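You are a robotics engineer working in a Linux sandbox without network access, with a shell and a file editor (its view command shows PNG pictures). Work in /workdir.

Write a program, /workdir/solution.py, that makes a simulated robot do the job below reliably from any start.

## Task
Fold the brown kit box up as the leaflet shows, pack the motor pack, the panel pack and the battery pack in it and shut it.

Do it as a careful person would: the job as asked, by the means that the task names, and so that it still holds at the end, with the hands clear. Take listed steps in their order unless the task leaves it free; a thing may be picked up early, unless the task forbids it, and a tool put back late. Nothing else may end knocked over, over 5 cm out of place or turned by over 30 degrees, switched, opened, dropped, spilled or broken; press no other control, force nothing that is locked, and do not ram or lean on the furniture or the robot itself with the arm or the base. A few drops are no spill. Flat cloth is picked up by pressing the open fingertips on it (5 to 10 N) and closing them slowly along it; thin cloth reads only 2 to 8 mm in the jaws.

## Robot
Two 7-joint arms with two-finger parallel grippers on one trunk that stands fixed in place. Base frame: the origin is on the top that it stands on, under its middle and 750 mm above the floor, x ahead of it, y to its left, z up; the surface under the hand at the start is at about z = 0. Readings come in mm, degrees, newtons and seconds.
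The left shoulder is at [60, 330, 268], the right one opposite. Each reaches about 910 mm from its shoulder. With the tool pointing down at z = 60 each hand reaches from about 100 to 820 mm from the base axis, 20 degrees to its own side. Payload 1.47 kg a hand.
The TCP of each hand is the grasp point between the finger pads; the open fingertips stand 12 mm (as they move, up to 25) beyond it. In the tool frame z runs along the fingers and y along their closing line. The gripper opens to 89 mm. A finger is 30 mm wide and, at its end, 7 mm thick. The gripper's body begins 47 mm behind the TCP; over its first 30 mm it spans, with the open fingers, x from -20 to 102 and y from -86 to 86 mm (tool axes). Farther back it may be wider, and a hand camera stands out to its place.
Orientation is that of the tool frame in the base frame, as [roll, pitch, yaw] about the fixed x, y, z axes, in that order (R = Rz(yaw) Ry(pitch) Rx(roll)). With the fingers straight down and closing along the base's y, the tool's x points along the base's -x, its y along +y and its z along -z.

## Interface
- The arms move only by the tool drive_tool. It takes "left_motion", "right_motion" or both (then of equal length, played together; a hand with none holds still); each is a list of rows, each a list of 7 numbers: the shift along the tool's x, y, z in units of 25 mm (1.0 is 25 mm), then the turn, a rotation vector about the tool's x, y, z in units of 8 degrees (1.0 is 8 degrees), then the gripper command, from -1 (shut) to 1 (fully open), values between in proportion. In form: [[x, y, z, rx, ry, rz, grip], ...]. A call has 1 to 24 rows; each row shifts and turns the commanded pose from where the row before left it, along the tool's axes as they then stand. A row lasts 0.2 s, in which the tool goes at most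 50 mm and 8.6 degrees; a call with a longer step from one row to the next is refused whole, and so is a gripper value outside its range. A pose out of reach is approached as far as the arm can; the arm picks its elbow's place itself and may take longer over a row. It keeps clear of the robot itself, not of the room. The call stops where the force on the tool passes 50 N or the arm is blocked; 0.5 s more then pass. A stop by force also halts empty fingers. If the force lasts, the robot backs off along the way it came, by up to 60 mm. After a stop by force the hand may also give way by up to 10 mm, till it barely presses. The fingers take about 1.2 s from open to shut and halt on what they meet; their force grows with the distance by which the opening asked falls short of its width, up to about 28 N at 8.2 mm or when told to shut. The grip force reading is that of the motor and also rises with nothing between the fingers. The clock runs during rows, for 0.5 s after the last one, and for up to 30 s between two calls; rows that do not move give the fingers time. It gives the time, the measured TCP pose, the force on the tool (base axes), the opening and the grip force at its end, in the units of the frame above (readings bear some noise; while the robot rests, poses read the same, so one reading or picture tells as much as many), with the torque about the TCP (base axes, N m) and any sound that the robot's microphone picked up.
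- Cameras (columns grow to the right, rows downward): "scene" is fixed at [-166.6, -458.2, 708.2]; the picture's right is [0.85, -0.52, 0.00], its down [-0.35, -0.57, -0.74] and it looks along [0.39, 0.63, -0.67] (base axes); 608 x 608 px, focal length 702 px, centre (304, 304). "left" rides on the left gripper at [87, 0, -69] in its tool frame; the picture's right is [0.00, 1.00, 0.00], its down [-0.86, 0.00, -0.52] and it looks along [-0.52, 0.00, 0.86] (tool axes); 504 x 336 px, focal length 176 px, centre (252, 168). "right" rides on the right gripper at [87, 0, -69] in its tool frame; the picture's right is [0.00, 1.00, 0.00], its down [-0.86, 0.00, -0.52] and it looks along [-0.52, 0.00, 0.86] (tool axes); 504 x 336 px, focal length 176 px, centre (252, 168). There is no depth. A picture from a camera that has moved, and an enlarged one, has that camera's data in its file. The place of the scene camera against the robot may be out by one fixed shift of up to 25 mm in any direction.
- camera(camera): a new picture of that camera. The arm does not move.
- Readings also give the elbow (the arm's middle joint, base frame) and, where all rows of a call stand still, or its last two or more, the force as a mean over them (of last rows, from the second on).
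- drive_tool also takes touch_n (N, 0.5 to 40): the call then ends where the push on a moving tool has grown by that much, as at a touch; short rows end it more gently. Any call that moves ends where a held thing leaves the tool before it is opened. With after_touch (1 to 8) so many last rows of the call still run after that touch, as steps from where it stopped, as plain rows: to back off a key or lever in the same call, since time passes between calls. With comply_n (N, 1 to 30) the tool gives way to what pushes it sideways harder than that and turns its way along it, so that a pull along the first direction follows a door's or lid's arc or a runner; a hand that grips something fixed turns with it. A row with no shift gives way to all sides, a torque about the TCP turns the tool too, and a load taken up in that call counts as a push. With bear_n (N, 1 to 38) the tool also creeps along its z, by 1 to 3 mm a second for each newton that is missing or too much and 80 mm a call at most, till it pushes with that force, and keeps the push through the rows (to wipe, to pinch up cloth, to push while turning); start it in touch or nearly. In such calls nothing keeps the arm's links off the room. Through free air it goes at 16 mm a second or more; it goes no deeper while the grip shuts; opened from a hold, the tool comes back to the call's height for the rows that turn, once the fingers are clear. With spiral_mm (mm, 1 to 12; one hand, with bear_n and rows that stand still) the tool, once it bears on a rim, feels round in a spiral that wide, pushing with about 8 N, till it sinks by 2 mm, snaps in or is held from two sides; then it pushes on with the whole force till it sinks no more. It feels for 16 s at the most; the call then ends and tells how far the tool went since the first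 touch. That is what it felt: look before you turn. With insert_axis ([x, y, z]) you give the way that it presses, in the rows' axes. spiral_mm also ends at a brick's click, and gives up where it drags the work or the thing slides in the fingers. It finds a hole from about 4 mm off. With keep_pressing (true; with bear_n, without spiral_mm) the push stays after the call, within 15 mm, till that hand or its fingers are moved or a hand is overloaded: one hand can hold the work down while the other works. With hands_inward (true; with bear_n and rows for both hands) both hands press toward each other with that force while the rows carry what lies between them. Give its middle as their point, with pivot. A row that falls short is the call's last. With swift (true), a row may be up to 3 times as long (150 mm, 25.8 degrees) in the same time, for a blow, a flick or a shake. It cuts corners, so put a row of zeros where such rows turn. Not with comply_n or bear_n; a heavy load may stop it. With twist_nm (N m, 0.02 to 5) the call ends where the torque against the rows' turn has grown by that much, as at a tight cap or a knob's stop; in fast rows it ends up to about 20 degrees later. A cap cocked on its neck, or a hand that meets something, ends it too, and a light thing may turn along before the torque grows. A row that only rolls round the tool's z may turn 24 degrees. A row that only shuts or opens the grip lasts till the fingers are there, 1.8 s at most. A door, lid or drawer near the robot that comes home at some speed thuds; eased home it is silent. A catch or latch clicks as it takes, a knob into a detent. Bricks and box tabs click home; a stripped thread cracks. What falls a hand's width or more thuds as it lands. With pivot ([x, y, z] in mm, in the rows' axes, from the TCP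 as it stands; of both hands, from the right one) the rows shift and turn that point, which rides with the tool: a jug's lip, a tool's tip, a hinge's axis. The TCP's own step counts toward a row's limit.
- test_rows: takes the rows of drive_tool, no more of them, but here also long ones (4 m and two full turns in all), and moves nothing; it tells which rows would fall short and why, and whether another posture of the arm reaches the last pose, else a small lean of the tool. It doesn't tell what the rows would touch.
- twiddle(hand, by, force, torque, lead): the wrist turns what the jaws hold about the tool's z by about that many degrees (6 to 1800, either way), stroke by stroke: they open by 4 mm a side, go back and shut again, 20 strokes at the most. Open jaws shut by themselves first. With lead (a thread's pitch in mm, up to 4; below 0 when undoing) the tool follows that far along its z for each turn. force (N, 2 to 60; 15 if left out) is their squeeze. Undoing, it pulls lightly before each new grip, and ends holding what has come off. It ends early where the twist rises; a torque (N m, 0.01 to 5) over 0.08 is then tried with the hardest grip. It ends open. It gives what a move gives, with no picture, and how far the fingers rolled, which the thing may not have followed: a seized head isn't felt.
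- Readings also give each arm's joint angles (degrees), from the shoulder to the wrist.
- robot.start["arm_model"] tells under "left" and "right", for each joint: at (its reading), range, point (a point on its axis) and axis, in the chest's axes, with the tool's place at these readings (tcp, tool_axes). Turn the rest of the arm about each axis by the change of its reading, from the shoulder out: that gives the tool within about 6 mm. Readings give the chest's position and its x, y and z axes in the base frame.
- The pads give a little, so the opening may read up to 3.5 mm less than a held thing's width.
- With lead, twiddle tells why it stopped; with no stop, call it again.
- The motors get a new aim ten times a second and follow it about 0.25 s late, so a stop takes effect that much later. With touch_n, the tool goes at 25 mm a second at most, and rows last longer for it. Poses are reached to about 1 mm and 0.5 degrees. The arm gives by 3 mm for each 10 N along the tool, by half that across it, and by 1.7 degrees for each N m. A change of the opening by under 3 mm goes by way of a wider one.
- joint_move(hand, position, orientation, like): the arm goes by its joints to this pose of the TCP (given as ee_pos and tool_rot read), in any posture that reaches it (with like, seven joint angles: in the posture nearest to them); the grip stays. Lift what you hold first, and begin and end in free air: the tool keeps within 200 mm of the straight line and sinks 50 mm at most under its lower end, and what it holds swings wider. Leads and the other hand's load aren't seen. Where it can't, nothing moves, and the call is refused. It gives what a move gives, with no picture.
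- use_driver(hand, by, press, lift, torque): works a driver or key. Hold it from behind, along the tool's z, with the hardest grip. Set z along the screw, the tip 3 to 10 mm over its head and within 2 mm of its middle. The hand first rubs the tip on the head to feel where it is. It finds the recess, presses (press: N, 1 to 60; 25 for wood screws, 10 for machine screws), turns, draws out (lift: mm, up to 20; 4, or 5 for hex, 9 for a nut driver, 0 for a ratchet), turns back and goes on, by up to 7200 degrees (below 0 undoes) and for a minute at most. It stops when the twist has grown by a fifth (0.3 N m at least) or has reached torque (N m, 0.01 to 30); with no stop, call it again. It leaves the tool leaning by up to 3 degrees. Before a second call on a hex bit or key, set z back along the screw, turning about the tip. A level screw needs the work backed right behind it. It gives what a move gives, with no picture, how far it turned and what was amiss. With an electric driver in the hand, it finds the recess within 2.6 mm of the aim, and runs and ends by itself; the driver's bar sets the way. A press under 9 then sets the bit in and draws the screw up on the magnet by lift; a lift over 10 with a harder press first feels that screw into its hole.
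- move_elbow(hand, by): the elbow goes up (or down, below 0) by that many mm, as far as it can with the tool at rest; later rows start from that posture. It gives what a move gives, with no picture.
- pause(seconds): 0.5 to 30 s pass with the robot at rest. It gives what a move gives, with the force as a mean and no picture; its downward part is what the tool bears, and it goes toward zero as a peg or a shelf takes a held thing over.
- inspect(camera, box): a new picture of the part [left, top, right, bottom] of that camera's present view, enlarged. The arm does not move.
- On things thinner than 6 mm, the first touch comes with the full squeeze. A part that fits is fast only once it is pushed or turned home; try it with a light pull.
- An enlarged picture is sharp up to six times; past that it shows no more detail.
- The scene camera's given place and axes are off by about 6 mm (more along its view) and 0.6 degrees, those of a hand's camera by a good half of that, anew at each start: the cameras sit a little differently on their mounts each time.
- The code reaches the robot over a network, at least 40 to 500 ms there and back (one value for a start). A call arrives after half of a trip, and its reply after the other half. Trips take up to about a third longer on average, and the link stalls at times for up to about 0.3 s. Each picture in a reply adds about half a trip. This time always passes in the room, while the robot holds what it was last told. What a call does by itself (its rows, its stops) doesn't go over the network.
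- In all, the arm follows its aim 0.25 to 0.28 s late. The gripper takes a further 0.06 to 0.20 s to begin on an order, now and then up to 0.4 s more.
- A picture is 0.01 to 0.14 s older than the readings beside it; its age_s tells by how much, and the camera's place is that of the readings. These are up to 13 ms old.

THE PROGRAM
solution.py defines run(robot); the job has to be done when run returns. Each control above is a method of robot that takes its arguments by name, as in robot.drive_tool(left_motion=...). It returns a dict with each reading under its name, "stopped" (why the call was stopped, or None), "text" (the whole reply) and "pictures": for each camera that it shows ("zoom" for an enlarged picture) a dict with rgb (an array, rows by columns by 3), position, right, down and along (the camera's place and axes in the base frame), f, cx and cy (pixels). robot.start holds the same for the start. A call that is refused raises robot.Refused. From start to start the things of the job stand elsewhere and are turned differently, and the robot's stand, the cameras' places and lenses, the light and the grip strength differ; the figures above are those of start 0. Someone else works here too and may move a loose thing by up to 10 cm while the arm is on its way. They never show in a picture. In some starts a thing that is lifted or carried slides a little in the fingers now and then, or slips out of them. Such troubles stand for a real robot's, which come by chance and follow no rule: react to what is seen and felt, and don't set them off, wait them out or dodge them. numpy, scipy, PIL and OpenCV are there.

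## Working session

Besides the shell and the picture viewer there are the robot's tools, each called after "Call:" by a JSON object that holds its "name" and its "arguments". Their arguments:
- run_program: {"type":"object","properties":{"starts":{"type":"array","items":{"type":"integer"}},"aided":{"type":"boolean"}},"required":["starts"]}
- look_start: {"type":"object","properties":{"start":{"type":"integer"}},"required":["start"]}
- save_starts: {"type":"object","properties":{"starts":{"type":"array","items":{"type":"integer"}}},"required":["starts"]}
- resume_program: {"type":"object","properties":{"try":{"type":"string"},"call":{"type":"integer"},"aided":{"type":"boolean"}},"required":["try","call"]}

Start 0 reads:
time: 0.0
left_ee_pos: [605.1, 202.6, 238.2]
left_tool_rot: [-180.0, 0.0, -179.9]
left_contact_force: [0.6, 0.6, -0.4]
left_ft_torque: [-0.01, 0.02, 0.02]
left_opening: 89.0
left_gripper_force: 0.0
left_joint angles: [-26.6, 23.6, 48.4, 93.1, -18.3, 71.7, -154.7]
left_elbow: [212.6, 364.4, 525.0]
right_ee_pos: [432.7, -164.4, 266.5]
right_tool_rot: [-180.0, 0.0, -180.0]
right_contact_force: [0.2, 0.4, -0.2]
right_ft_torque: [0.02, -0.03, -0.03]
right_opening: 88.4
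right_gripper_force: 0.1
right_joint angles: [82.9, -22.6, -51.4, 123.8, -18.4, 71.7, -140.3]
right_elbow: [88.0, -416.0, 551.0]
chest position: [-0.2, 0.1, 268.2]
chest axes: [[1.0, 0.0004, 0.0], [-0.0004, 1.0, 0.0], [0.0, 0.0, 1.0]]
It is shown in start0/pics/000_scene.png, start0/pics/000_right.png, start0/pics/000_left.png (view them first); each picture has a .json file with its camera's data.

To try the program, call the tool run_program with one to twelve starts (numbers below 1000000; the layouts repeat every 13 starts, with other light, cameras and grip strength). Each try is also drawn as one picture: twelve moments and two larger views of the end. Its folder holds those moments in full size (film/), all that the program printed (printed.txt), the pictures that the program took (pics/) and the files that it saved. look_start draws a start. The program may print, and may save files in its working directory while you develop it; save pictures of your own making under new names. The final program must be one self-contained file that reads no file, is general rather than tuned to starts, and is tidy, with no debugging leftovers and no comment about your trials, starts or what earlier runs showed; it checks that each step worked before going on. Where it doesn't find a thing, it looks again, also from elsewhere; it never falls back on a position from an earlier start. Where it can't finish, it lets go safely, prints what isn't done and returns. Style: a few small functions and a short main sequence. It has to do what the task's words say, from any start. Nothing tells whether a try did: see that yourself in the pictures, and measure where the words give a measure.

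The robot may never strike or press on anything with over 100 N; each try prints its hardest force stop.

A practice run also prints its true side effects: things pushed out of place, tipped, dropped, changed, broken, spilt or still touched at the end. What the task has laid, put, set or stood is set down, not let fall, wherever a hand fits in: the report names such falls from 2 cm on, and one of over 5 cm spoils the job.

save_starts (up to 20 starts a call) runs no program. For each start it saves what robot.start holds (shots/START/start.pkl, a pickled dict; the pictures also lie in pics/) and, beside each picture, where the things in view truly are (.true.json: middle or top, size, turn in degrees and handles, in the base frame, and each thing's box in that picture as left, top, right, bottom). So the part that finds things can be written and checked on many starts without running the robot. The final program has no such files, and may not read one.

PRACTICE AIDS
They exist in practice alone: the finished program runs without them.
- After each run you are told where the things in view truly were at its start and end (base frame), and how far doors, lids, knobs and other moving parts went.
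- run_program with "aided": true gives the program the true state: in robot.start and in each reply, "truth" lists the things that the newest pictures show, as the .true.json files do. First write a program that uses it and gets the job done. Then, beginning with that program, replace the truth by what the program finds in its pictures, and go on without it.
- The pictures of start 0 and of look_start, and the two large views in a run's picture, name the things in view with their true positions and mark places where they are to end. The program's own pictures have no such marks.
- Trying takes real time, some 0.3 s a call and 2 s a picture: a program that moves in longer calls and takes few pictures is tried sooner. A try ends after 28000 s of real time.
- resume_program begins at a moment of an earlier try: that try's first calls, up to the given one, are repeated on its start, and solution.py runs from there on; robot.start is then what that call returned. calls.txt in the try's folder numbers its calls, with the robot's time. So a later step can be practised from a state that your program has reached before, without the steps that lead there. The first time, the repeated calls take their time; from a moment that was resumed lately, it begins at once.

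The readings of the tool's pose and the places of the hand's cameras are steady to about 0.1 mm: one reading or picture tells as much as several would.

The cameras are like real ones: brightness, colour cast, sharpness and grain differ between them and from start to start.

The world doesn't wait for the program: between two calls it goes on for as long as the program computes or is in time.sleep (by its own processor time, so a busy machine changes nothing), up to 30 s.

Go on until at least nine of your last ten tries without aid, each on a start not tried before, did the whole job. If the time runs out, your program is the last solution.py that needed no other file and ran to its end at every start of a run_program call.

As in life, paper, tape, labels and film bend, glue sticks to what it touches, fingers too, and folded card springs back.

```bash
cd /workdir; ls -laR . | head -50; cat start0/pics/*.json; nproc; free -g; python3 -V
```

```text
.:
total 16
drwxr-xr-x  4 agent agent 4096 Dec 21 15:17 .
drwxr-xr-x 22 root  root  4096 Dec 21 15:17 ..
drwxr-xr-x  2 agent agent 4096 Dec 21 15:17 pics
drwxr-xr-x  3 agent agent 4096 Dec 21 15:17 start0

./pics:
total 8
drwxr-xr-x 2 agent agent 4096 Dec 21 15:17 .
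drwxr-xr-x 4 agent agent 4096 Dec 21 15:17 ..

./start0:
total 12
drwxr-xr-x 3 agent agent 4096 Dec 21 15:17 .
drwxr-xr-x 4 agent agent 4096 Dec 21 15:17 ..
drwxr-xr-x 2 agent agent 4096 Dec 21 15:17 pics

./start0/pics:
total 860
drwxr-xr-x 2 agent agent   4096 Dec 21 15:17 .
drwxr-xr-x 3 agent agent   4096 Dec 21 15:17 ..
-rw-r--r-- 1 agent agent    194 Jan  1  1970 000_left.json
-rw-r--r-- 1 agent agent 167504 Jan  1  1970 000_left.png
-rw-r--r-- 1 agent agent    193 Jan  1  1970 000_right.json
-rw-r--r-- 1 agent agent 210511 Jan  1  1970 000_right.png
-rw-r--r-- 1 agent agent    196 Jan  1  1970 000_scene.json
-rw-r--r-- 1 agent agent 475987 Jan  1  1970 000_scene.png
{"position": [518.4, 202.2, 307.1], "right": [-0.0011, 1.0, -0.0012], "down": [0.8555, 0.0015, 0.5177], "along": [0.5178, -0.0005, -0.8555], "f": 175.7, "cx": 252.0, "cy": 168.0, "age_s": 0.092}{"position": [345.7, -165.1, 336.5], "right": [-0.0007, 1.0, -0.0007], "down": [0.8559, 0.001, 0.5172], "along": [0.5172, -0.0003, -0.8559], "f": 175.7, "cx": 252.0, "cy": 168.0, "age_s": 0.11}{"position": [-166.6, -458.2, 708.2], "right": [0.8528, -0.5223, 0.0], "down": [-0.3505, -0.5722, -0.7415], "along": [0.3873, 0.6323, -0.671], "f": 702.1, "cx": 304.0, "cy": 304.0, "age_s": 0.111}2
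               total        used        free      shared  buff/cache   available
Mem:               3           0           3           0           0           3
Swap:              0           0           0
Python 3.13.15
```

View /workdir/start0/pics/000_scene.png

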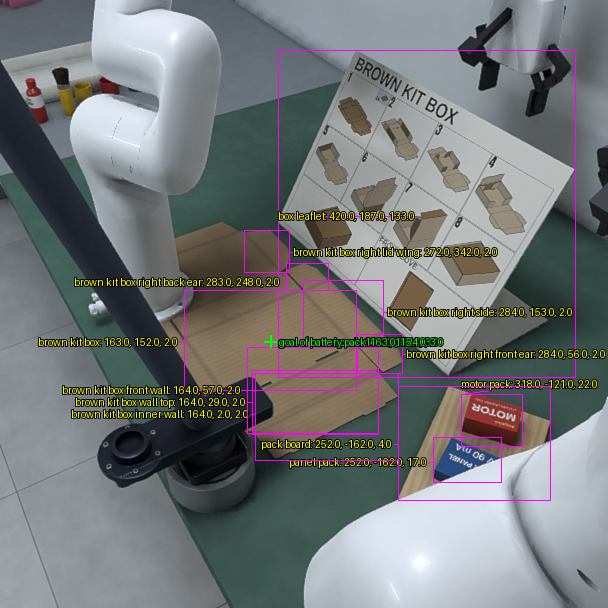

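View /workdir/start0/pics/000_right.png

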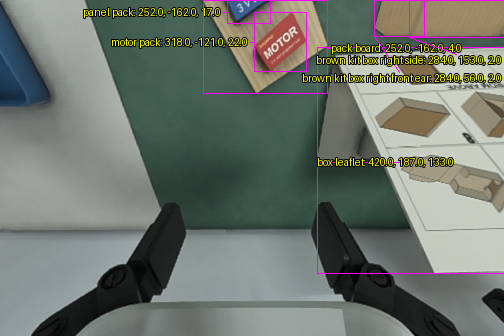

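View /workdir/start0/pics/000_left.png

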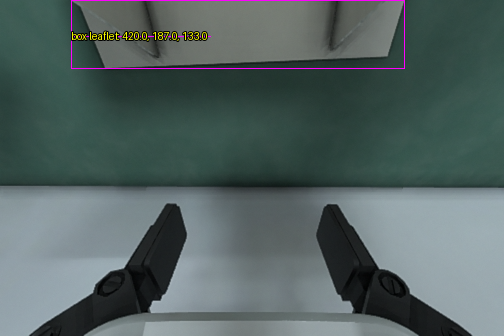

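Call:
{"name": "save_starts", "arguments": {"starts": [0,1,2,3,4,5,6,7,8,9,10,11,12]}}

```text
shots/0: start.pkl, pics/000_scene.true.json, pics/000_right.true.json, pics/000_left.true.json
shots/1: start.pkl, pics/000_scene.true.json, pics/000_right.true.json, pics/000_left.true.json
shots/2: start.pkl, pics/000_scene.true.json, pics/000_right.true.json, pics/000_left.true.json
shots/3: start.pkl, pics/000_scene.true.json, pics/000_right.true.json, pics/000_left.true.json
shots/4: start.pkl, pics/000_scene.true.json, pics/000_right.true.json, pics/000_left.true.json
shots/5: start.pkl, pics/000_scene.true.json, pics/000_right.true.json, pics/000_left.true.json
shots/6: start.pkl, pics/000_scene.true.json, pics/000_right.true.json, pics/000_left.true.json
shots/7: start.pkl, pics/000_scene.true.json, pics/000_right.true.json, pics/000_left.true.json
shots/8: start.pkl, pics/000_scene.true.json, pics/000_right.true.json, pics/000_left.true.json
shots/9: start.pkl, pics/000_scene.true.json, pics/000_right.true.json, pics/000_left.true.json
shots/10: start.pkl, pics/000_scene.true.json, pics/000_right.true.json, pics/000_left.true.json
shots/11: start.pkl, pics/000_scene.true.json, pics/000_right.true.json, pics/000_left.true.json
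shots/12: start.pkl, pics/000_scene.true.json, pics/000_right.true.json, pics/000_left.true.json
```

```bash
cd /workdir; cat > solution.py <<'EOF'
import numpy as np
from PIL import Image
def run(robot):
    print({k:v for k,v in robot.start.items() if k not in ('pictures',)})
    r=robot.inspect(camera='scene', box=[270,40,580,380])
    print(r['text'])
    for i,b in enumerate([[320,50,440,170],[400,100,520,220],[460,140,580,260],[290,130,410,250],[380,180,500,300],[280,190,400,310],[360,230,480,350]]):
        r=robot.inspect(camera='scene', box=b)
    r=robot.inspect(camera='scene', box=[150,200,420,470])
EOF
```

```text
(no output)
```

Call:
{"name": "run_program", "arguments": {"starts": [0], "aided": true}}

```text
start 0: the program ran to its end; ended at 2 s after 9 calls; force stops 0; side effects: none; picture: runs/002_start0/film.png
truly, at the start (base frame, mm): brown kit box middle [163.0, 152.0, 2.0], turned 0.0 degrees; motor pack middle [318.0, -121.0, 22.0], turned 127.0 degrees; brown kit box inside top [163.0, 154.0, 3.0], turned 0.0 degrees; panel pack middle [252.0, -162.0, 17.0], turned 118.0 degrees; box leaflet middle [420.0, 187.0, 133.0], turned -88.0 degrees; pack board middle [252.0, -162.0, 4.0], turned 122.0 degrees; brown kit box right front ear middle [284.0, 56.0, 2.0], turned to -0.0 degrees (shut 90.0, open 0.0); brown kit box right side middle [284.0, 153.0, 2.0], turned to 0.0 degrees (shut 90.0, open 0.0); brown kit box right back ear middle [283.0, 248.0, 2.0], turned to 0.0 degrees (shut 90.0, open 0.0); brown kit box inner wall middle [164.0, 2.0, 2.0], turned to 0.0 degrees (shut 90.0, open 0.0); brown kit box wall top middle [164.0, 29.0, 2.0], turned to -0.0 degrees (shut 90.0, open 0.0); brown kit box right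 lid wing middle [272.0, 342.0, 2.0], turned to 0.0 degrees (shut 90.0, open 0.0); brown kit box front wall middle [164.0, 57.0, 2.0], turned to -0.0 degrees (shut 90.0, open 0.0)
truly, at the end (base frame, mm): brown kit box middle [163.0, 152.0, 2.0], turned 0.0 degrees; motor pack middle [318.0, -121.0, 22.0], turned 127.0 degrees; brown kit box inside top [163.0, 154.0, 3.0], turned 0.0 degrees; panel pack middle [252.0, -162.0, 17.0], turned 118.0 degrees; box leaflet middle [420.0, 187.0, 133.0], turned -88.0 degrees; pack board middle [252.0, -162.0, 4.0], turned 122.0 degrees; brown kit box right front ear middle [284.0, 56.0, 2.0], turned to -0.0 degrees (shut 90.0, open 0.0); brown kit box right side middle [284.0, 153.0, 2.0], turned to 0.0 degrees (shut 90.0, open 0.0); brown kit box right back ear middle [283.0, 248.0, 2.0], turned to 0.0 degrees (shut 90.0, open 0.0); brown kit box inner wall middle [164.0, 2.0, 2.0], turned to 0.0 degrees (shut 90.0, open 0.0); brown kit box wall top middle [164.0, 29.0, 2.0], turned to -0.0 degrees (shut 90.0, open 0.0); brown kit box right lid wing middle [272.0, 342.0, 2.0], turned to 0.0 degrees (shut 90.0, open 0.0); brown kit box front wall middle [164.0, 57.0, 2.0], turned to -0.0 degrees (shut 90.0, open 0.0)
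truly, parts that move: brown kit box right front ear turns from 90 (shut) to 0 (open) degrees: -0 at the start, -0 to -0 on the way, -0 at the end; brown kit box right side turns from 90 (shut) to 0 (open) degrees: 0 at the start, 0 to 0 on the way, 0 at the end; brown kit box right back ear turns from 90 (shut) to 0 (open) degrees: 0 at the start, 0 to 0 on the way, 0 at the end; brown kit box inner wall turns from 90 (shut) to 0 (open) degrees: 0 at the start, 0 to 0 on the way, 0 at the end; brown kit box wall top turns from 90 (shut) to 0 (open) degrees: -0 at the start, -0 to -0 on the way, -0 at the end; brown kit box right lid wing turns from 90 (shut) to 0 (open) degrees: 0 at the start, 0 to 0 on the way, 0 at the end; brown kit box front wall turns from 90 (shut) to 0 (open) degrees: -0 at the start, -0 to -0 on the way, -0 at the end
 back ear', 'centre': [283.0, 248.0, 2.0], 'handles': [[278.0, 269.0, 2.0]], 'moves': 'turns', 'axis': [1.0, 0.01, 0.0], 'pivot': [284.0, 221.0, 2.0], 'now': 0.0, 'shut_open': [90.0, 0.0]}, {'name': 'brown kit box inner wall', 'centre': [164.0, 2.0, 2.0], 'handles': [[164.0, -13.0, 2.0]], 'moves': 'turns', 'axis': [-1.0, -0.01, 0.0], 'pivot': [164.0, 26.0, 2.0], 'now': 0.0, 'shut_open': [90.0, 0.0]}, {'name': 'brown kit box wall top', 'centre': [164.0, 29.0, 2.0], 'moves': 'turns', 'axis': [-1.0, -0.01, 0.0], 'pivot': [164.0, 33.0, 2.0], 'now': -0.0, 'shut_open': [90.0, 0.0]}, {'name': 'brown kit box right lid wing', 'centre': [272.0, 342.0, 2.0], 'handles': [[286.0, 354.0, 2.0]], 'moves': 'turns', 'axis': [0.01, -1.0, 0.0], 'pivot': [254.0, 339.0, 2.0], 'now': 0.0, 'shut_open': [90.0, 0.0]}, {'name': 'brown kit box front wall', 'centre': [164.0, 57.0, 2.0], 'moves': 'turns', 'axis': [-1.0, -0.01, 0.0], 'pivot': [164.0, 81.0, 2.0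], 'now': -0.0, 'shut_open': [90.0, 0.0]}], 'arm_model': {'left': {'at': [-26.62, 23.55, 48.44, 93.05, -18.35, 71.7, -154.7], 'range': [[-175.0, 175.0], [-116.0, 118.0], [-175.0, 175.0], [-3.0, 181.0], [-175.0, 175.0], [-95.0, 178.0], [-175.0, 175.0]], 'point': [[60.0, 330.0, 0.0], [60.0, 330.0, 0.0], [164.7, 382.5, 268.6], [210.8, 361.7, 254.7], [536.2, 235.0, 217.2], [536.2, 235.0, 217.2], [605.0, 202.5, 120.2]], 'axis': [[0.0, 0.0, -1.0], [-0.4481, 0.894, 0.0], [-0.3572, -0.1791, -0.9167], [0.3159, 0.9004, -0.299], [-0.8587, 0.4054, 0.3136], [0.4269, 0.9043, -0.0001], [-0.0004, 0.0003, 1.0]], 'slides': [False, False, False, False, False, False, False], 'tcp': [605.0, 202.5, -29.6], 'tool_axes': [[-1.0, -0.0005, -0.0004], [-0.0005, 1.0, -0.0003], [0.0004, -0.0003, -1.0]]}, 'right': {'at': [82.89, -22.57, -51.4, 123.78, -18.43, 71.67, -140.31], 'range': [[-175.0, 175.0], [-116.0, 118.0], [-175.0, 175.0], [-3.0, 181.0], [-175.0, 175.0], [-95.0, 178.0], [-175.0, 175.0]], 'point': [[60.0, -330.0, 0.0], [60.0, -330.0, 0.0], [46.1, -441.6, 270.6], [90.5, -416.7, 283.2], [374.1, -213.0, 245.3], [374.1, -213.0, 245.3], [432.6, -164.4, 148.3]], 'axis': [[0.0, 0.0, 1.0], [-0.9923, 0.1238, 0.0], [-0.0475, -0.3809, 0.9234], [-0.5298, 0.7933, 0.3], [0.7303, 0.6065, -0.3144], [-0.6389, 0.7693, -0.0001], [0.0002, 0.0, -1.0]], 'slides': [False, False, False, False, False, False, False], 'tcp': [432.6, -164.5, -1.5], 'tool_axes': [[-1.0, -0.0004, -0.0002], [-0.0004, 1.0, 0.0], [0.0002, 0.0, -1.0]]}}}
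1.79 times; it has an f, cx and cy of its own
```

```bash
cd /workdir; ls -R runs shots/0; cat runs/002_start0/printed.txt; cat runs/002_start0/calls.txt; cat shots/0/pics/000_scene.true.json
```

```text
runs:
002_start0

runs/002_start0:
calls.txt
film
film.png
pics
printed.txt
solution.py

runs/002_start0/film:
00_0s.png
01_0s.png
02_0s.png
03_0s.png
04_0s.png
05_0s.png
06_2s.png
07_2s.png
08_2s.png
09_2s.png
10_2s.png
11_2s.png

runs/002_start0/pics:
000_left.json
000_left.png
000_right.json
000_right.png
000_scene.json
000_scene.png
001_zoom.json
001_zoom.png
002_zoom.json
002_zoom.png
003_zoom.json
003_zoom.png
004_zoom.json
004_zoom.png
005_zoom.json
005_zoom.png
006_zoom.json
006_zoom.png
007_zoom.json
007_zoom.png
008_zoom.json
008_zoom.png
009_zoom.json
009_zoom.png

shots/0:
pics
start.pkl

shots/0/pics:
000_left.json
000_left.png
000_left.true.json
000_right.json
000_right.png
000_right.true.json
000_scene.json
000_scene.png
000_scene.true.json
{'stopped': None, 'text': 'time: 0.0\nleft_ee_pos: [605.1, 202.6, 238.2]\nleft_tool_rot: [-180.0, 0.0, -179.9]\nleft_contact_force: [0.6, 0.6, -0.4]\nleft_ft_torque: [-0.01, 0.02, 0.02]\nleft_opening: 89.0\nleft_gripper_force: 0.0\nleft_joint angles: [-26.6, 23.6, 48.4, 93.1, -18.3, 71.7, -154.7]\nleft_elbow: [212.6, 364.4, 525.0]\nright_ee_pos: [432.7, -164.4, 266.5]\nright_tool_rot: [-180.0, 0.0, -180.0]\nright_contact_force: [0.2, 0.4, -0.2]\nright_ft_torque: [0.02, -0.03, -0.03]\nright_opening: 88.4\nright_gripper_force: 0.1\nright_joint angles: [82.9, -22.6, -51.4, 123.8, -18.4, 71.7, -140.3]\nright_elbow: [88.0, -416.0, 551.0]\nchest position: [-0.2, 0.1, 268.2]\nchest axes: [[1.0, 0.0004, 0.0], [-0.0004, 1.0, 0.0], [0.0, 0.0, 1.0]]', 'time': 0.0, 'left_ee_pos': [605.1, 202.6, 238.2], 'left_tool_rot': [-180.0, 0.0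, -179.9], 'left_contact_force': [0.6, 0.6, -0.4], 'left_ft_torque': [-0.01, 0.02, 0.02], 'left_opening': 89.0, 'left_gripper_force': 0.0, 'left_joint angles': [-26.6, 23.6, 48.4, 93.1, -18.3, 71.7, -154.7], 'left_elbow': [212.6, 364.4, 525.0], 'right_ee_pos': [432.7, -164.4, 266.5], 'right_tool_rot': [-180.0, 0.0, -180.0], 'right_contact_force': [0.2, 0.4, -0.2], 'right_ft_torque': [0.02, -0.03, -0.03], 'right_opening': 88.4, 'right_gripper_force': 0.1, 'right_joint angles': [82.9, -22.6, -51.4, 123.8, -18.4, 71.7, -140.3], 'right_elbow': [88.0, -416.0, 551.0], 'chest position': [-0.2, 0.1, 268.2], 'chest axes': [[1.0, 0.0004, 0.0], [-0.0004, 1.0, 0.0], [0.0, 0.0, 1.0]], 'truth': [{'name': 'brown kit box', 'centre': [163.0, 152.0, 2.0], 'size': [193.0, 143.0, 3.0], 'yaw': 0.0, 'tilt': 0, 'foot_top_z': [0.0, 3.0]}, {'name': 'motor pack', 'centre': [318.0, -121.0, 22.0], 'size': [62.0, 40.0, 28.0], 'yaw': 127.0, 'tilt': 0, 'foot_top_z': [8.0, 36.0]}, {'name': 'brown kit box inside', 'top': [163.0, 154.0, 3.0], 'size': [166.0, 106.0], 'yaw': 0.0}, {'name': 'panel pack', 'centre': [252.0, -162.0, 17.0], 'size': [74.0, 52.0, 18.0], 'yaw': 118.0, 'tilt': 0, 'foot_top_z': [8.0, 26.0]}, {'name': 'box leaflet', 'centre': [420.0, 187.0, 133.0], 'size': [420.0, 193.0, 265.0], 'yaw': -88.0, 'tilt': 0, 'foot_top_z': [0.0, 265.0]}, {'name': 'pack board', 'centre': [252.0, -162.0, 4.0], 'size': [130.0, 240.0, 8.0], 'yaw': 122.0, 'tilt': 0, 'foot_top_z': [0.0, 8.0]}, {'name': 'brown kit box right front ear', 'centre': [284.0, 56.0, 2.0], 'handles': [[280.0, 33.0, 2.0]], 'moves': 'turns', 'axis': [-1.0, -0.01, 0.0], 'pivot': [285.0, 85.0, 2.0], 'now': -0.0, 'shut_open': [90.0, 0.0]}, {'name': 'brown kit box right side', 'centre': [284.0, 153.0, 2.0], 'moves': 'turns', 'axis': [0.01, -1.0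, 0.0], 'pivot': [259.0, 153.0, 2.0], 'now': 0.0, 'shut_open': [90.0, 0.0]}, {'name': 'brown kit box right back ear', 'centre': [283.0, 248.0, 2.0], 'handles': [[278.0, 269.0, 2.0]], 'moves': 'turns', 'axis': [1.0, 0.01, 0.0], 'pivot': [284.0, 221.0, 2.0], 'now': 0.0, 'shut_open': [90.0, 0.0]}, {'name': 'brown kit box inner wall', 'centre': [164.0, 2.0, 2.0], 'handles': [[164.0, -13.0, 2.0]], 'moves': 'turns', 'axis': [-1.0, -0.01, 0.0], 'pivot': [164.0, 26.0, 2.0], 'now': 0.0, 'shut_open': [90.0, 0.0]}, {'name': 'brown kit box wall top', 'centre': [164.0, 29.0, 2.0], 'moves': 'turns', 'axis': [-1.0, -0.01, 0.0], 'pivot': [164.0, 33.0, 2.0], 'now': -0.0, 'shut_open': [90.0, 0.0]}, {'name': 'brown kit box right lid wing', 'centre': [272.0, 342.0, 2.0], 'handles': [[286.0, 354.0, 2.0]], 'moves': 'turns', 'axis': [0.01, -1.0, 0.0], 'pivot': [254.0, 339.0, 2.0], 'now': 0.0, 'shut_open': [90.0, 0.0]}, {'name': 'brown kit box front wall', 'centre': [164.0, 57.0, 2.0], 'moves': 'turns', 'axis': [-1.0, -0.01, 0.0], 'pivot': [164.0, 81.0, 2.0], 'now': -0.0, 'shut_open': [90.0, 0.0]}], 'arm_model': {'left': {'at': [-26.62, 23.55, 48.44, 93.05, -18.35, 71.7, -154.7], 'range': [[-175.0, 175.0], [-116.0, 118.0], [-175.0, 175.0], [-3.0, 181.0], [-175.0, 175.0], [-95.0, 178.0], [-175.0, 175.0]], 'point': [[60.0, 330.0, 0.0], [60.0, 330.0, 0.0], [164.7, 382.5, 268.6], [210.8, 361.7, 254.7], [536.2, 235.0, 217.2], [536.2, 235.0, 217.2], [605.0, 202.5, 120.2]], 'axis': [[0.0, 0.0, -1.0], [-0.4481, 0.894, 0.0], [-0.3572, -0.1791, -0.9167], [0.3159, 0.9004, -0.299], [-0.8587, 0.4054, 0.3136], [0.4269, 0.9043, -0.0001], [-0.0004, 0.0003, 1.0]], 'slides': [False, False, False, False, False, False, False], 'tcp': [605.0, 202.5, -29.6], 'tool_axes': [[-1.0, -0.0005, -0.0004], [-0.0005, 1.0, -0.0003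], [0.0004, -0.0003, -1.0]]}, 'right': {'at': [82.89, -22.57, -51.4, 123.78, -18.43, 71.67, -140.31], 'range': [[-175.0, 175.0], [-116.0, 118.0], [-175.0, 175.0], [-3.0, 181.0], [-175.0, 175.0], [-95.0, 178.0], [-175.0, 175.0]], 'point': [[60.0, -330.0, 0.0], [60.0, -330.0, 0.0], [46.1, -441.6, 270.6], [90.5, -416.7, 283.2], [374.1, -213.0, 245.3], [374.1, -213.0, 245.3], [432.6, -164.4, 148.3]], 'axis': [[0.0, 0.0, 1.0], [-0.9923, 0.1238, 0.0], [-0.0475, -0.3809, 0.9234], [-0.5298, 0.7933, 0.3], [0.7303, 0.6065, -0.3144], [-0.6389, 0.7693, -0.0001], [0.0002, 0.0, -1.0]], 'slides': [False, False, False, False, False, False, False], 'tcp': [432.6, -164.5, -1.5], 'tool_axes': [[-1.0, -0.0004, -0.0002], [-0.0004, 1.0, 0.0], [0.0002, 0.0, -1.0]]}}}
1.79 times; it has an f, cx and cy of its own
1 0.1 s inspect
2 0.4 s inspect
3 0.6 s inspect
4 0.9 s inspect
5 1.2 s inspect
6 1.4 s inspect
7 1.7 s inspect
8 1.9 s inspect
9 2.2 s inspect
{"time_s": 0.0, "things": [{"name": "brown kit box", "centre": [163.0, 152.0, 2.0], "size": [193.0, 143.0, 3.0], "yaw": 0.0, "tilt": 0, "foot_top_z": [0.0, 3.0], "box": [184, 290, 356, 390]}, {"name": "motor pack", "centre": [318.0, -121.0, 22.0], "size": [62.0, 40.0, 28.0], "yaw": 127.0, "tilt": 0, "foot_top_z": [8.0, 36.0], "box": [461, 394, 522, 446]}, {"name": "brown kit box inside", "top": [163.0, 154.0, 3.0], "size": [166.0, 106.0], "yaw": 0.0}, {"name": "panel pack", "centre": [252.0, -162.0, 17.0], "size": [74.0, 52.0, 18.0], "yaw": 118.0, "tilt": 0, "foot_top_z": [8.0, 26.0], "box": [433, 437, 501, 482]}, {"name": "box leaflet", "centre": [420.0, 187.0, 133.0], "size": [420.0, 193.0, 265.0], "yaw": -88.0, "tilt": 0, "foot_top_z": [0.0, 265.0], "box": [278, 50, 575, 377]}, {"name": "pack board", "centre": [252.0, -162.0, 4.0], "size": [130.0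, 240.0, 8.0], "yaw": 122.0, "tilt": 0, "foot_top_z": [0.0, 8.0], "box": [398, 386, 550, 500]}, {"name": "brown kit box right front ear", "centre": [284.0, 56.0, 2.0], "handles": [[280.0, 33.0, 2.0]], "moves": "turns", "axis": [-1.0, -0.01, 0.0], "pivot": [285.0, 85.0, 2.0], "now": -0.0, "shut_open": [90.0, 0.0], "box": [357, 334, 402, 373]}, {"name": "brown kit box right side", "centre": [284.0, 153.0, 2.0], "moves": "turns", "axis": [0.01, -1.0, 0.0], "pivot": [259.0, 153.0, 2.0], "now": 0.0, "shut_open": [90.0, 0.0], "box": [303, 280, 383, 346]}, {"name": "brown kit box right back ear", "centre": [283.0, 248.0, 2.0], "handles": [[278.0, 269.0, 2.0]], "moves": "turns", "axis": [1.0, 0.01, 0.0], "pivot": [284.0, 221.0, 2.0], "now": 0.0, "shut_open": [90.0, 0.0], "box": [286, 263, 328, 290]}, {"name": "brown kit box inner wall", "centre": [164.0, 2.0, 2.0], "handles": [[164.0, -13.0, 2.0]], "moves": "turns", "axis": [-1.0, -0.01, 0.0], "pivot": [164.0, 26.0, 2.0], "now": 0.0, "shut_open": [90.0, 0.0], "box": [255, 373, 398, 460]}, {"name": "brown kit box wall top", "centre": [164.0, 29.0, 2.0], "moves": "turns", "axis": [-1.0, -0.01, 0.0], "pivot": [164.0, 33.0, 2.0], "now": -0.0, "shut_open": [90.0, 0.0], "box": [252, 370, 378, 434]}, {"name": "brown kit box right lid wing", "centre": [272.0, 342.0, 2.0], "handles": [[286.0, 354.0, 2.0]], "moves": "turns", "axis": [0.01, -1.0, 0.0], "pivot": [254.0, 339.0, 2.0], "now": 0.0, "shut_open": [90.0, 0.0], "box": [244, 230, 289, 272]}, {"name": "brown kit box front wall", "centre": [164.0, 57.0, 2.0], "moves": "turns", "axis": [-1.0, -0.01, 0.0], "pivot": [164.0, 81.0, 2.0], "now": -0.0, "shut_open": [90.0, 0.0], "box": [247, 347, 378, 433]}]}
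```

View /workdir/runs/002_start0/film.png

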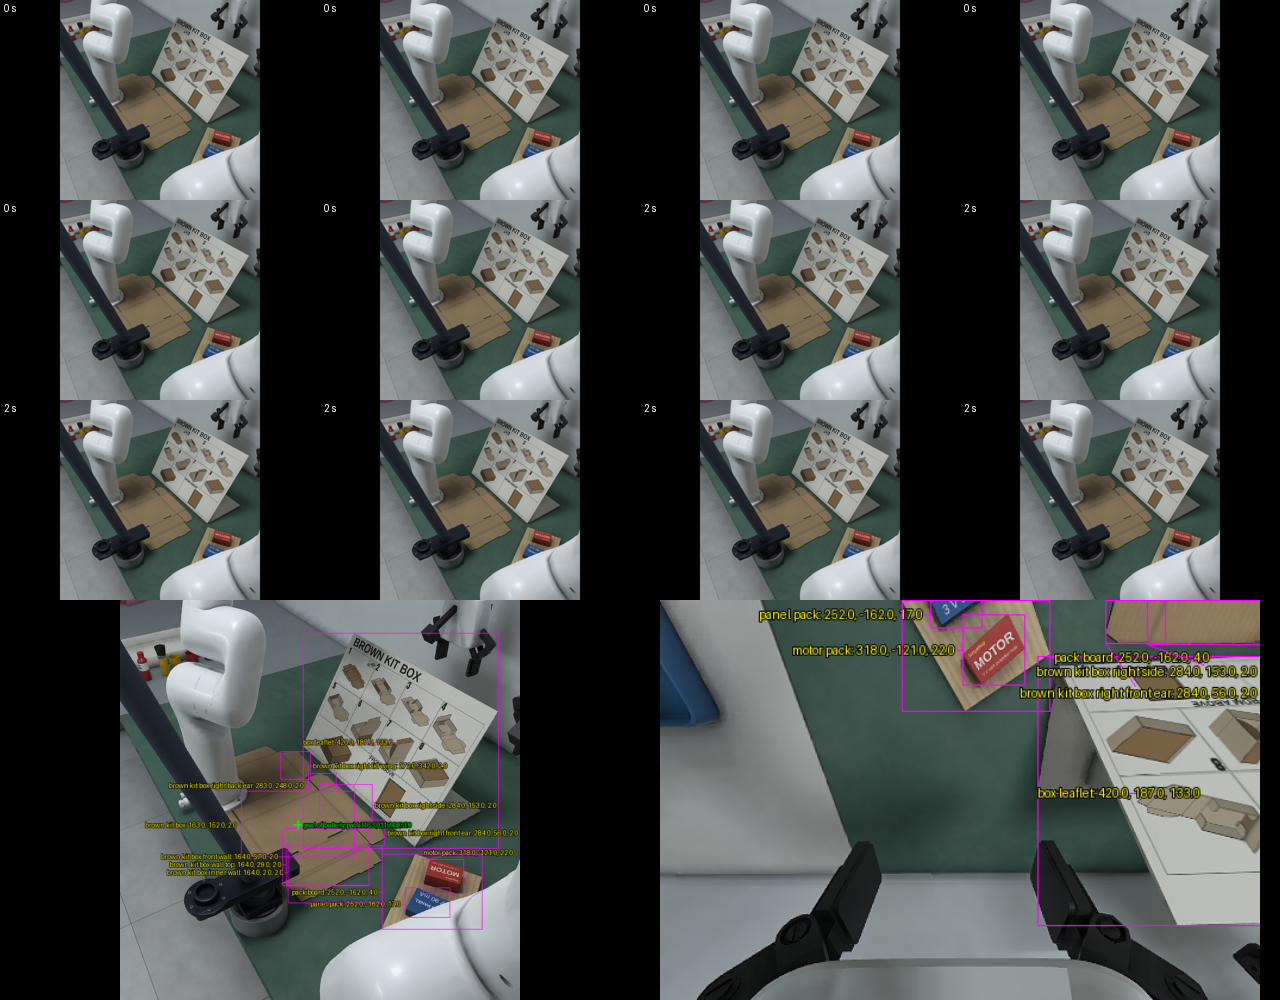

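View /workdir/runs/002_start0/pics/001_zoom.png

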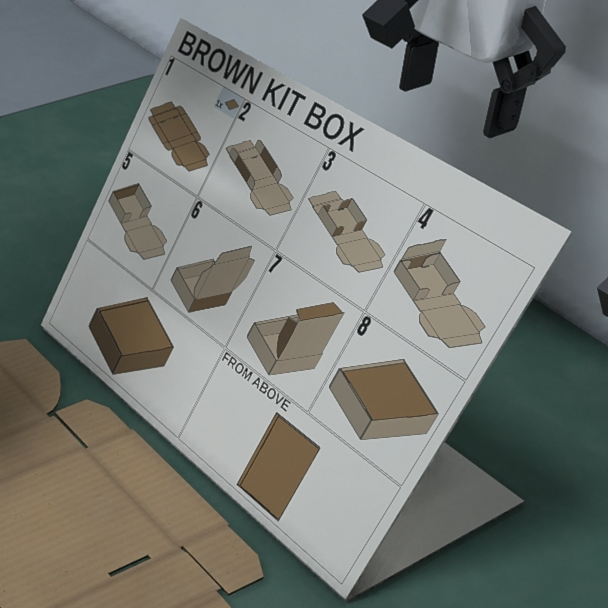

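View /workdir/runs/002_start0/pics/009_zoom.png

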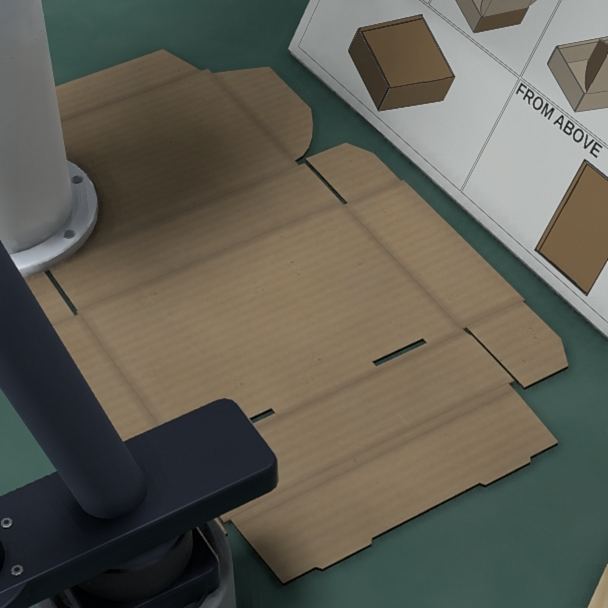

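```bash
cd /workdir; python3 -c "
from PIL import Image
ims=[Image.open(f'shots/{i}/pics/000_scene.png').resize((456,456)) for i in range(1,13)]
W=Image.new('RGB',(456*4,456*3))
for i,m in enumerate(ims): W.paste(m,((i%4)*456,(i//4)*456))
W.save('/tmp/all.png')
import json
for i in range(13):
    print(i, json.load(open(f'shots/{i}/pics/000_scene.json'))['position'])
    seen={}
    for c in ['scene','left','right']:
        for t in json.load(open(f'shots/{i}/pics/000_{c}.true.json'))['things']:
            seen[t['name']]=t
    for n,t in seen.items():
        if 'size' in t: print('   ',n,t.get('centre',t.get('top')),t['size'],t['yaw'])
"
```

```text
0 [-166.6, -458.2, 708.2]
    brown kit box [163.0, 152.0, 2.0] [193.0, 143.0, 3.0] 0.0
    motor pack [318.0, -121.0, 22.0] [62.0, 40.0, 28.0] 127.0
    brown kit box inside [163.0, 154.0, 3.0] [166.0, 106.0] 0.0
    panel pack [252.0, -162.0, 17.0] [74.0, 52.0, 18.0] 118.0
    box leaflet [420.0, 187.0, 133.0] [420.0, 193.0, 265.0] -88.0
    pack board [252.0, -162.0, 4.0] [130.0, 240.0, 8.0] 122.0
1 [-1053.2, -1079.2, 1472.9]
    brown kit box [180.0, 150.0, 2.0] [193.0, 143.0, 3.0] -16.0
    motor pack [270.0, -349.0, 22.0] [62.0, 40.0, 28.0] 22.0
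    brown kit box inside [180.0, 152.0, 3.0] [166.0, 106.0] -16.0
    panel pack [247.0, -274.0, 17.0] [74.0, 52.0, 18.0] 13.0
    battery pack [223.0, -200.0, 18.0] [56.0, 33.0, 19.0] 25.0
    box leaflet [515.0, -29.0, 133.0] [420.0, 193.0, 265.0] -108.0
    pack board [247.0, -274.0, 4.0] [130.0, 240.0, 8.0] 17.0
2 [-145.2, 177.3, 900.4]
    brown kit box [164.0, -141.0, 2.0] [193.0, 143.0, 3.0] -12.0
    motor pack [84.0, -575.0, 22.0] [62.0, 40.0, 28.0] -52.0
    brown kit box inside [164.0, -139.0, 3.0] [166.0, 106.0] -12.0
    panel pack [149.0, -532.0, 17.0] [74.0, 52.0, 18.0] -61.0
    battery pack [215.0, -490.0, 18.0] [56.0, 33.0, 19.0] -49.0
    box leaflet [462.0, -191.0, 133.0] [420.0, 193.0, 265.0] -106.0
    pack board [149.0, -532.0, 4.0] [130.0, 240.0, 8.0] -57.0
    blue tray [195.0, -1035.0, 20.0] [235.0, 415.0, 40.0] -90.0
3 [5.4, -331.7, 858.5]
    brown kit box [174.0, 145.0, 2.0] [193.0, 143.0, 3.0] -12.0
    motor pack [197.0, -169.0, 22.0] [62.0, 40.0, 28.0] -63.0
    brown kit box inside [174.0, 147.0, 3.0] [166.0, 106.0] -12.0
    panel pack [270.0, -140.0, 17.0] [74.0, 52.0, 18.0] -72.0
    battery pack [342.0, -111.0, 18.0] [56.0, 33.0, 19.0] -60.0
    box leaflet [473.0, 211.0, 133.0] [420.0, 193.0, 265.0] -81.0
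    pack board [270.0, -140.0, 4.0] [130.0, 240.0, 8.0] -68.0
4 [-321.5, 400.6, 1101.4]
    brown kit box [152.0, -148.0, 2.0] [193.0, 143.0, 3.0] -22.0
    motor pack [215.0, -491.0, 22.0] [62.0, 40.0, 28.0] 106.0
    brown kit box inside [153.0, -146.0, 3.0] [166.0, 106.0] -22.0
    panel pack [138.0, -506.0, 17.0] [74.0, 52.0, 18.0] 97.0
    battery pack [62.0, -521.0, 18.0] [56.0, 33.0, 19.0] 109.0
    box leaflet [482.0, -148.0, 133.0] [420.0, 193.0, 265.0] -84.0
    pack board [138.0, -506.0, 4.0] [130.0, 240.0, 8.0] 101.0
    blue tray [195.0, -935.0, 20.0] [235.0, 415.0, 40.0] -90.0
5 [-343.4, -394.3, 727.5]
    brown kit box [175.0, 171.0, 2.0] [193.0, 143.0, 3.0] -4.0
    motor pack [196.0, -201.0, 22.0] [62.0, 40.0, 28.0] 89.0
    brown kit box inside [175.0, 172.0, 3.0] [166.0, 106.0] -4.0
    panel pack [118.0, -193.0, 17.0] [74.0, 52.0, 18.0] 80.0
    battery pack [40.0, -186.0, 18.0] [56.0, 33.0, 19.0] 92.0
    box leaflet [442.0, 124.0, 133.0] [420.0, 193.0, 265.0] -88.0
    pack board [118.0, -193.0, 4.0] [130.0, 240.0, 8.0] 84.0
6 [840.1, -600.3, 631.7]
    brown kit box [120.0, 182.0, 2.0] [193.0, 143.0, 3.0] 175.0
    motor pack [173.0, 520.0, 22.0] [62.0, 40.0, 28.0] 51.0
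    brown kit box inside [120.0, 181.0, 3.0] [166.0, 106.0] 175.0
    panel pack [117.0, 574.0, 17.0] [74.0, 52.0, 18.0] 42.0
    battery pack [62.0, 629.0, 18.0] [56.0, 33.0, 19.0] 54.0
    pack board [117.0, 574.0, 4.0] [130.0, 240.0, 8.0] 46.0
    blue tray [55.0, 985.0, 20.0] [235.0, 415.0, 40.0] 90.0
7 [341.4, 250.2, 1098.3]
    brown kit box [70.0, -152.0, 2.0] [193.0, 143.0, 3.0] -177.0
    motor pack [216.0, 192.0, 22.0] [62.0, 40.0, 28.0] 105.0
    brown kit box inside [70.0, -153.0, 3.0] [166.0, 106.0] -177.0
    panel pack [139.0, 178.0, 17.0] [74.0, 52.0, 18.0] 96.0
    battery pack [62.0, 164.0, 18.0] [56.0, 33.0, 19.0] 108.0
8 [464.7, 637.8, 1225.8]
    brown kit box [151.0, -144.0, 2.0] [193.0, 143.0, 3.0] -176.0
    motor pack [200.0, 269.0, 22.0] [62.0, 40.0, 28.0] -178.0
    brown kit box inside [151.0, -146.0, 3.0] [166.0, 106.0] -176.0
    panel pack [195.0, 191.0, 17.0] [74.0, 52.0, 18.0] 173.0
    battery pack [191.0, 114.0, 18.0] [56.0, 33.0, 19.0] -175.0
    pack board [195.0, 191.0, 4.0] [130.0, 240.0, 8.0] 177.0
9 [1365.6, 1249.3, 1279.1]
    brown kit box [195.0, -161.0, 2.0] [193.0, 143.0, 3.0] 161.0
    motor pack [211.0, 194.0, 22.0] [62.0, 40.0, 28.0] 94.0
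    brown kit box inside [195.0, -163.0, 3.0] [166.0, 106.0] 161.0
    panel pack [133.0, 195.0, 17.0] [74.0, 52.0, 18.0] 85.0
    battery pack [55.0, 197.0, 18.0] [56.0, 33.0, 19.0] 97.0
    pack board [133.0, 195.0, 4.0] [130.0, 240.0, 8.0] 89.0
10 [-93.8, -11.0, 753.4]
    brown kit box [73.0, -180.0, 2.0] [193.0, 143.0, 3.0] -172.0
    motor pack [155.0, 72.0, 22.0] [62.0, 40.0, 28.0] -1.0
    brown kit box inside [73.0, -182.0, 3.0] [166.0, 106.0] -172.0
    panel pack [163.0, 150.0, 17.0] [74.0, 52.0, 18.0] -10.0
    battery pack [171.0, 228.0, 18.0] [56.0, 33.0, 19.0] 2.0
    pack board [163.0, 150.0, 4.0] [130.0, 240.0, 8.0] -6.0
11 [-138.2, -571.8, 1151.1]
    brown kit box [158.0, 107.0, 2.0] [193.0, 143.0, 3.0] 7.0
    motor pack [90.0, -182.0, 22.0] [62.0, 40.0, 28.0] -78.0
    brown kit box inside [157.0, 109.0, 3.0] [166.0, 106.0] 7.0
    panel pack [167.0, -173.0, 17.0] [74.0, 52.0, 18.0] -87.0
    battery pack [245.0, -163.0, 18.0] [56.0, 33.0, 19.0] -75.0
    box leaflet [440.0, 1.0, 133.0] [420.0, 193.0, 265.0] -84.0
    pack board [167.0, -173.0, 4.0] [130.0, 240.0, 8.0] -83.0
12 [-596.2, 562.1, 801.3]
    brown kit box [99.0, -163.0, 2.0] [193.0, 143.0, 3.0] 20.0
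    motor pack [378.0, -578.0, 22.0] [62.0, 40.0, 28.0] 66.0
    brown kit box inside [99.0, -161.0, 3.0] [166.0, 106.0] 20.0
    panel pack [310.0, -540.0, 17.0] [74.0, 52.0, 18.0] 57.0
    battery pack [242.0, -502.0, 18.0] [56.0, 33.0, 19.0] 69.0
    box leaflet [438.0, -115.0, 133.0] [420.0, 193.0, 265.0] -75.0
    pack board [310.0, -540.0, 4.0] [130.0, 240.0, 8.0] 61.0
    blue tray [195.0, -1035.0, 20.0] [235.0, 415.0, 40.0] -90.0
```

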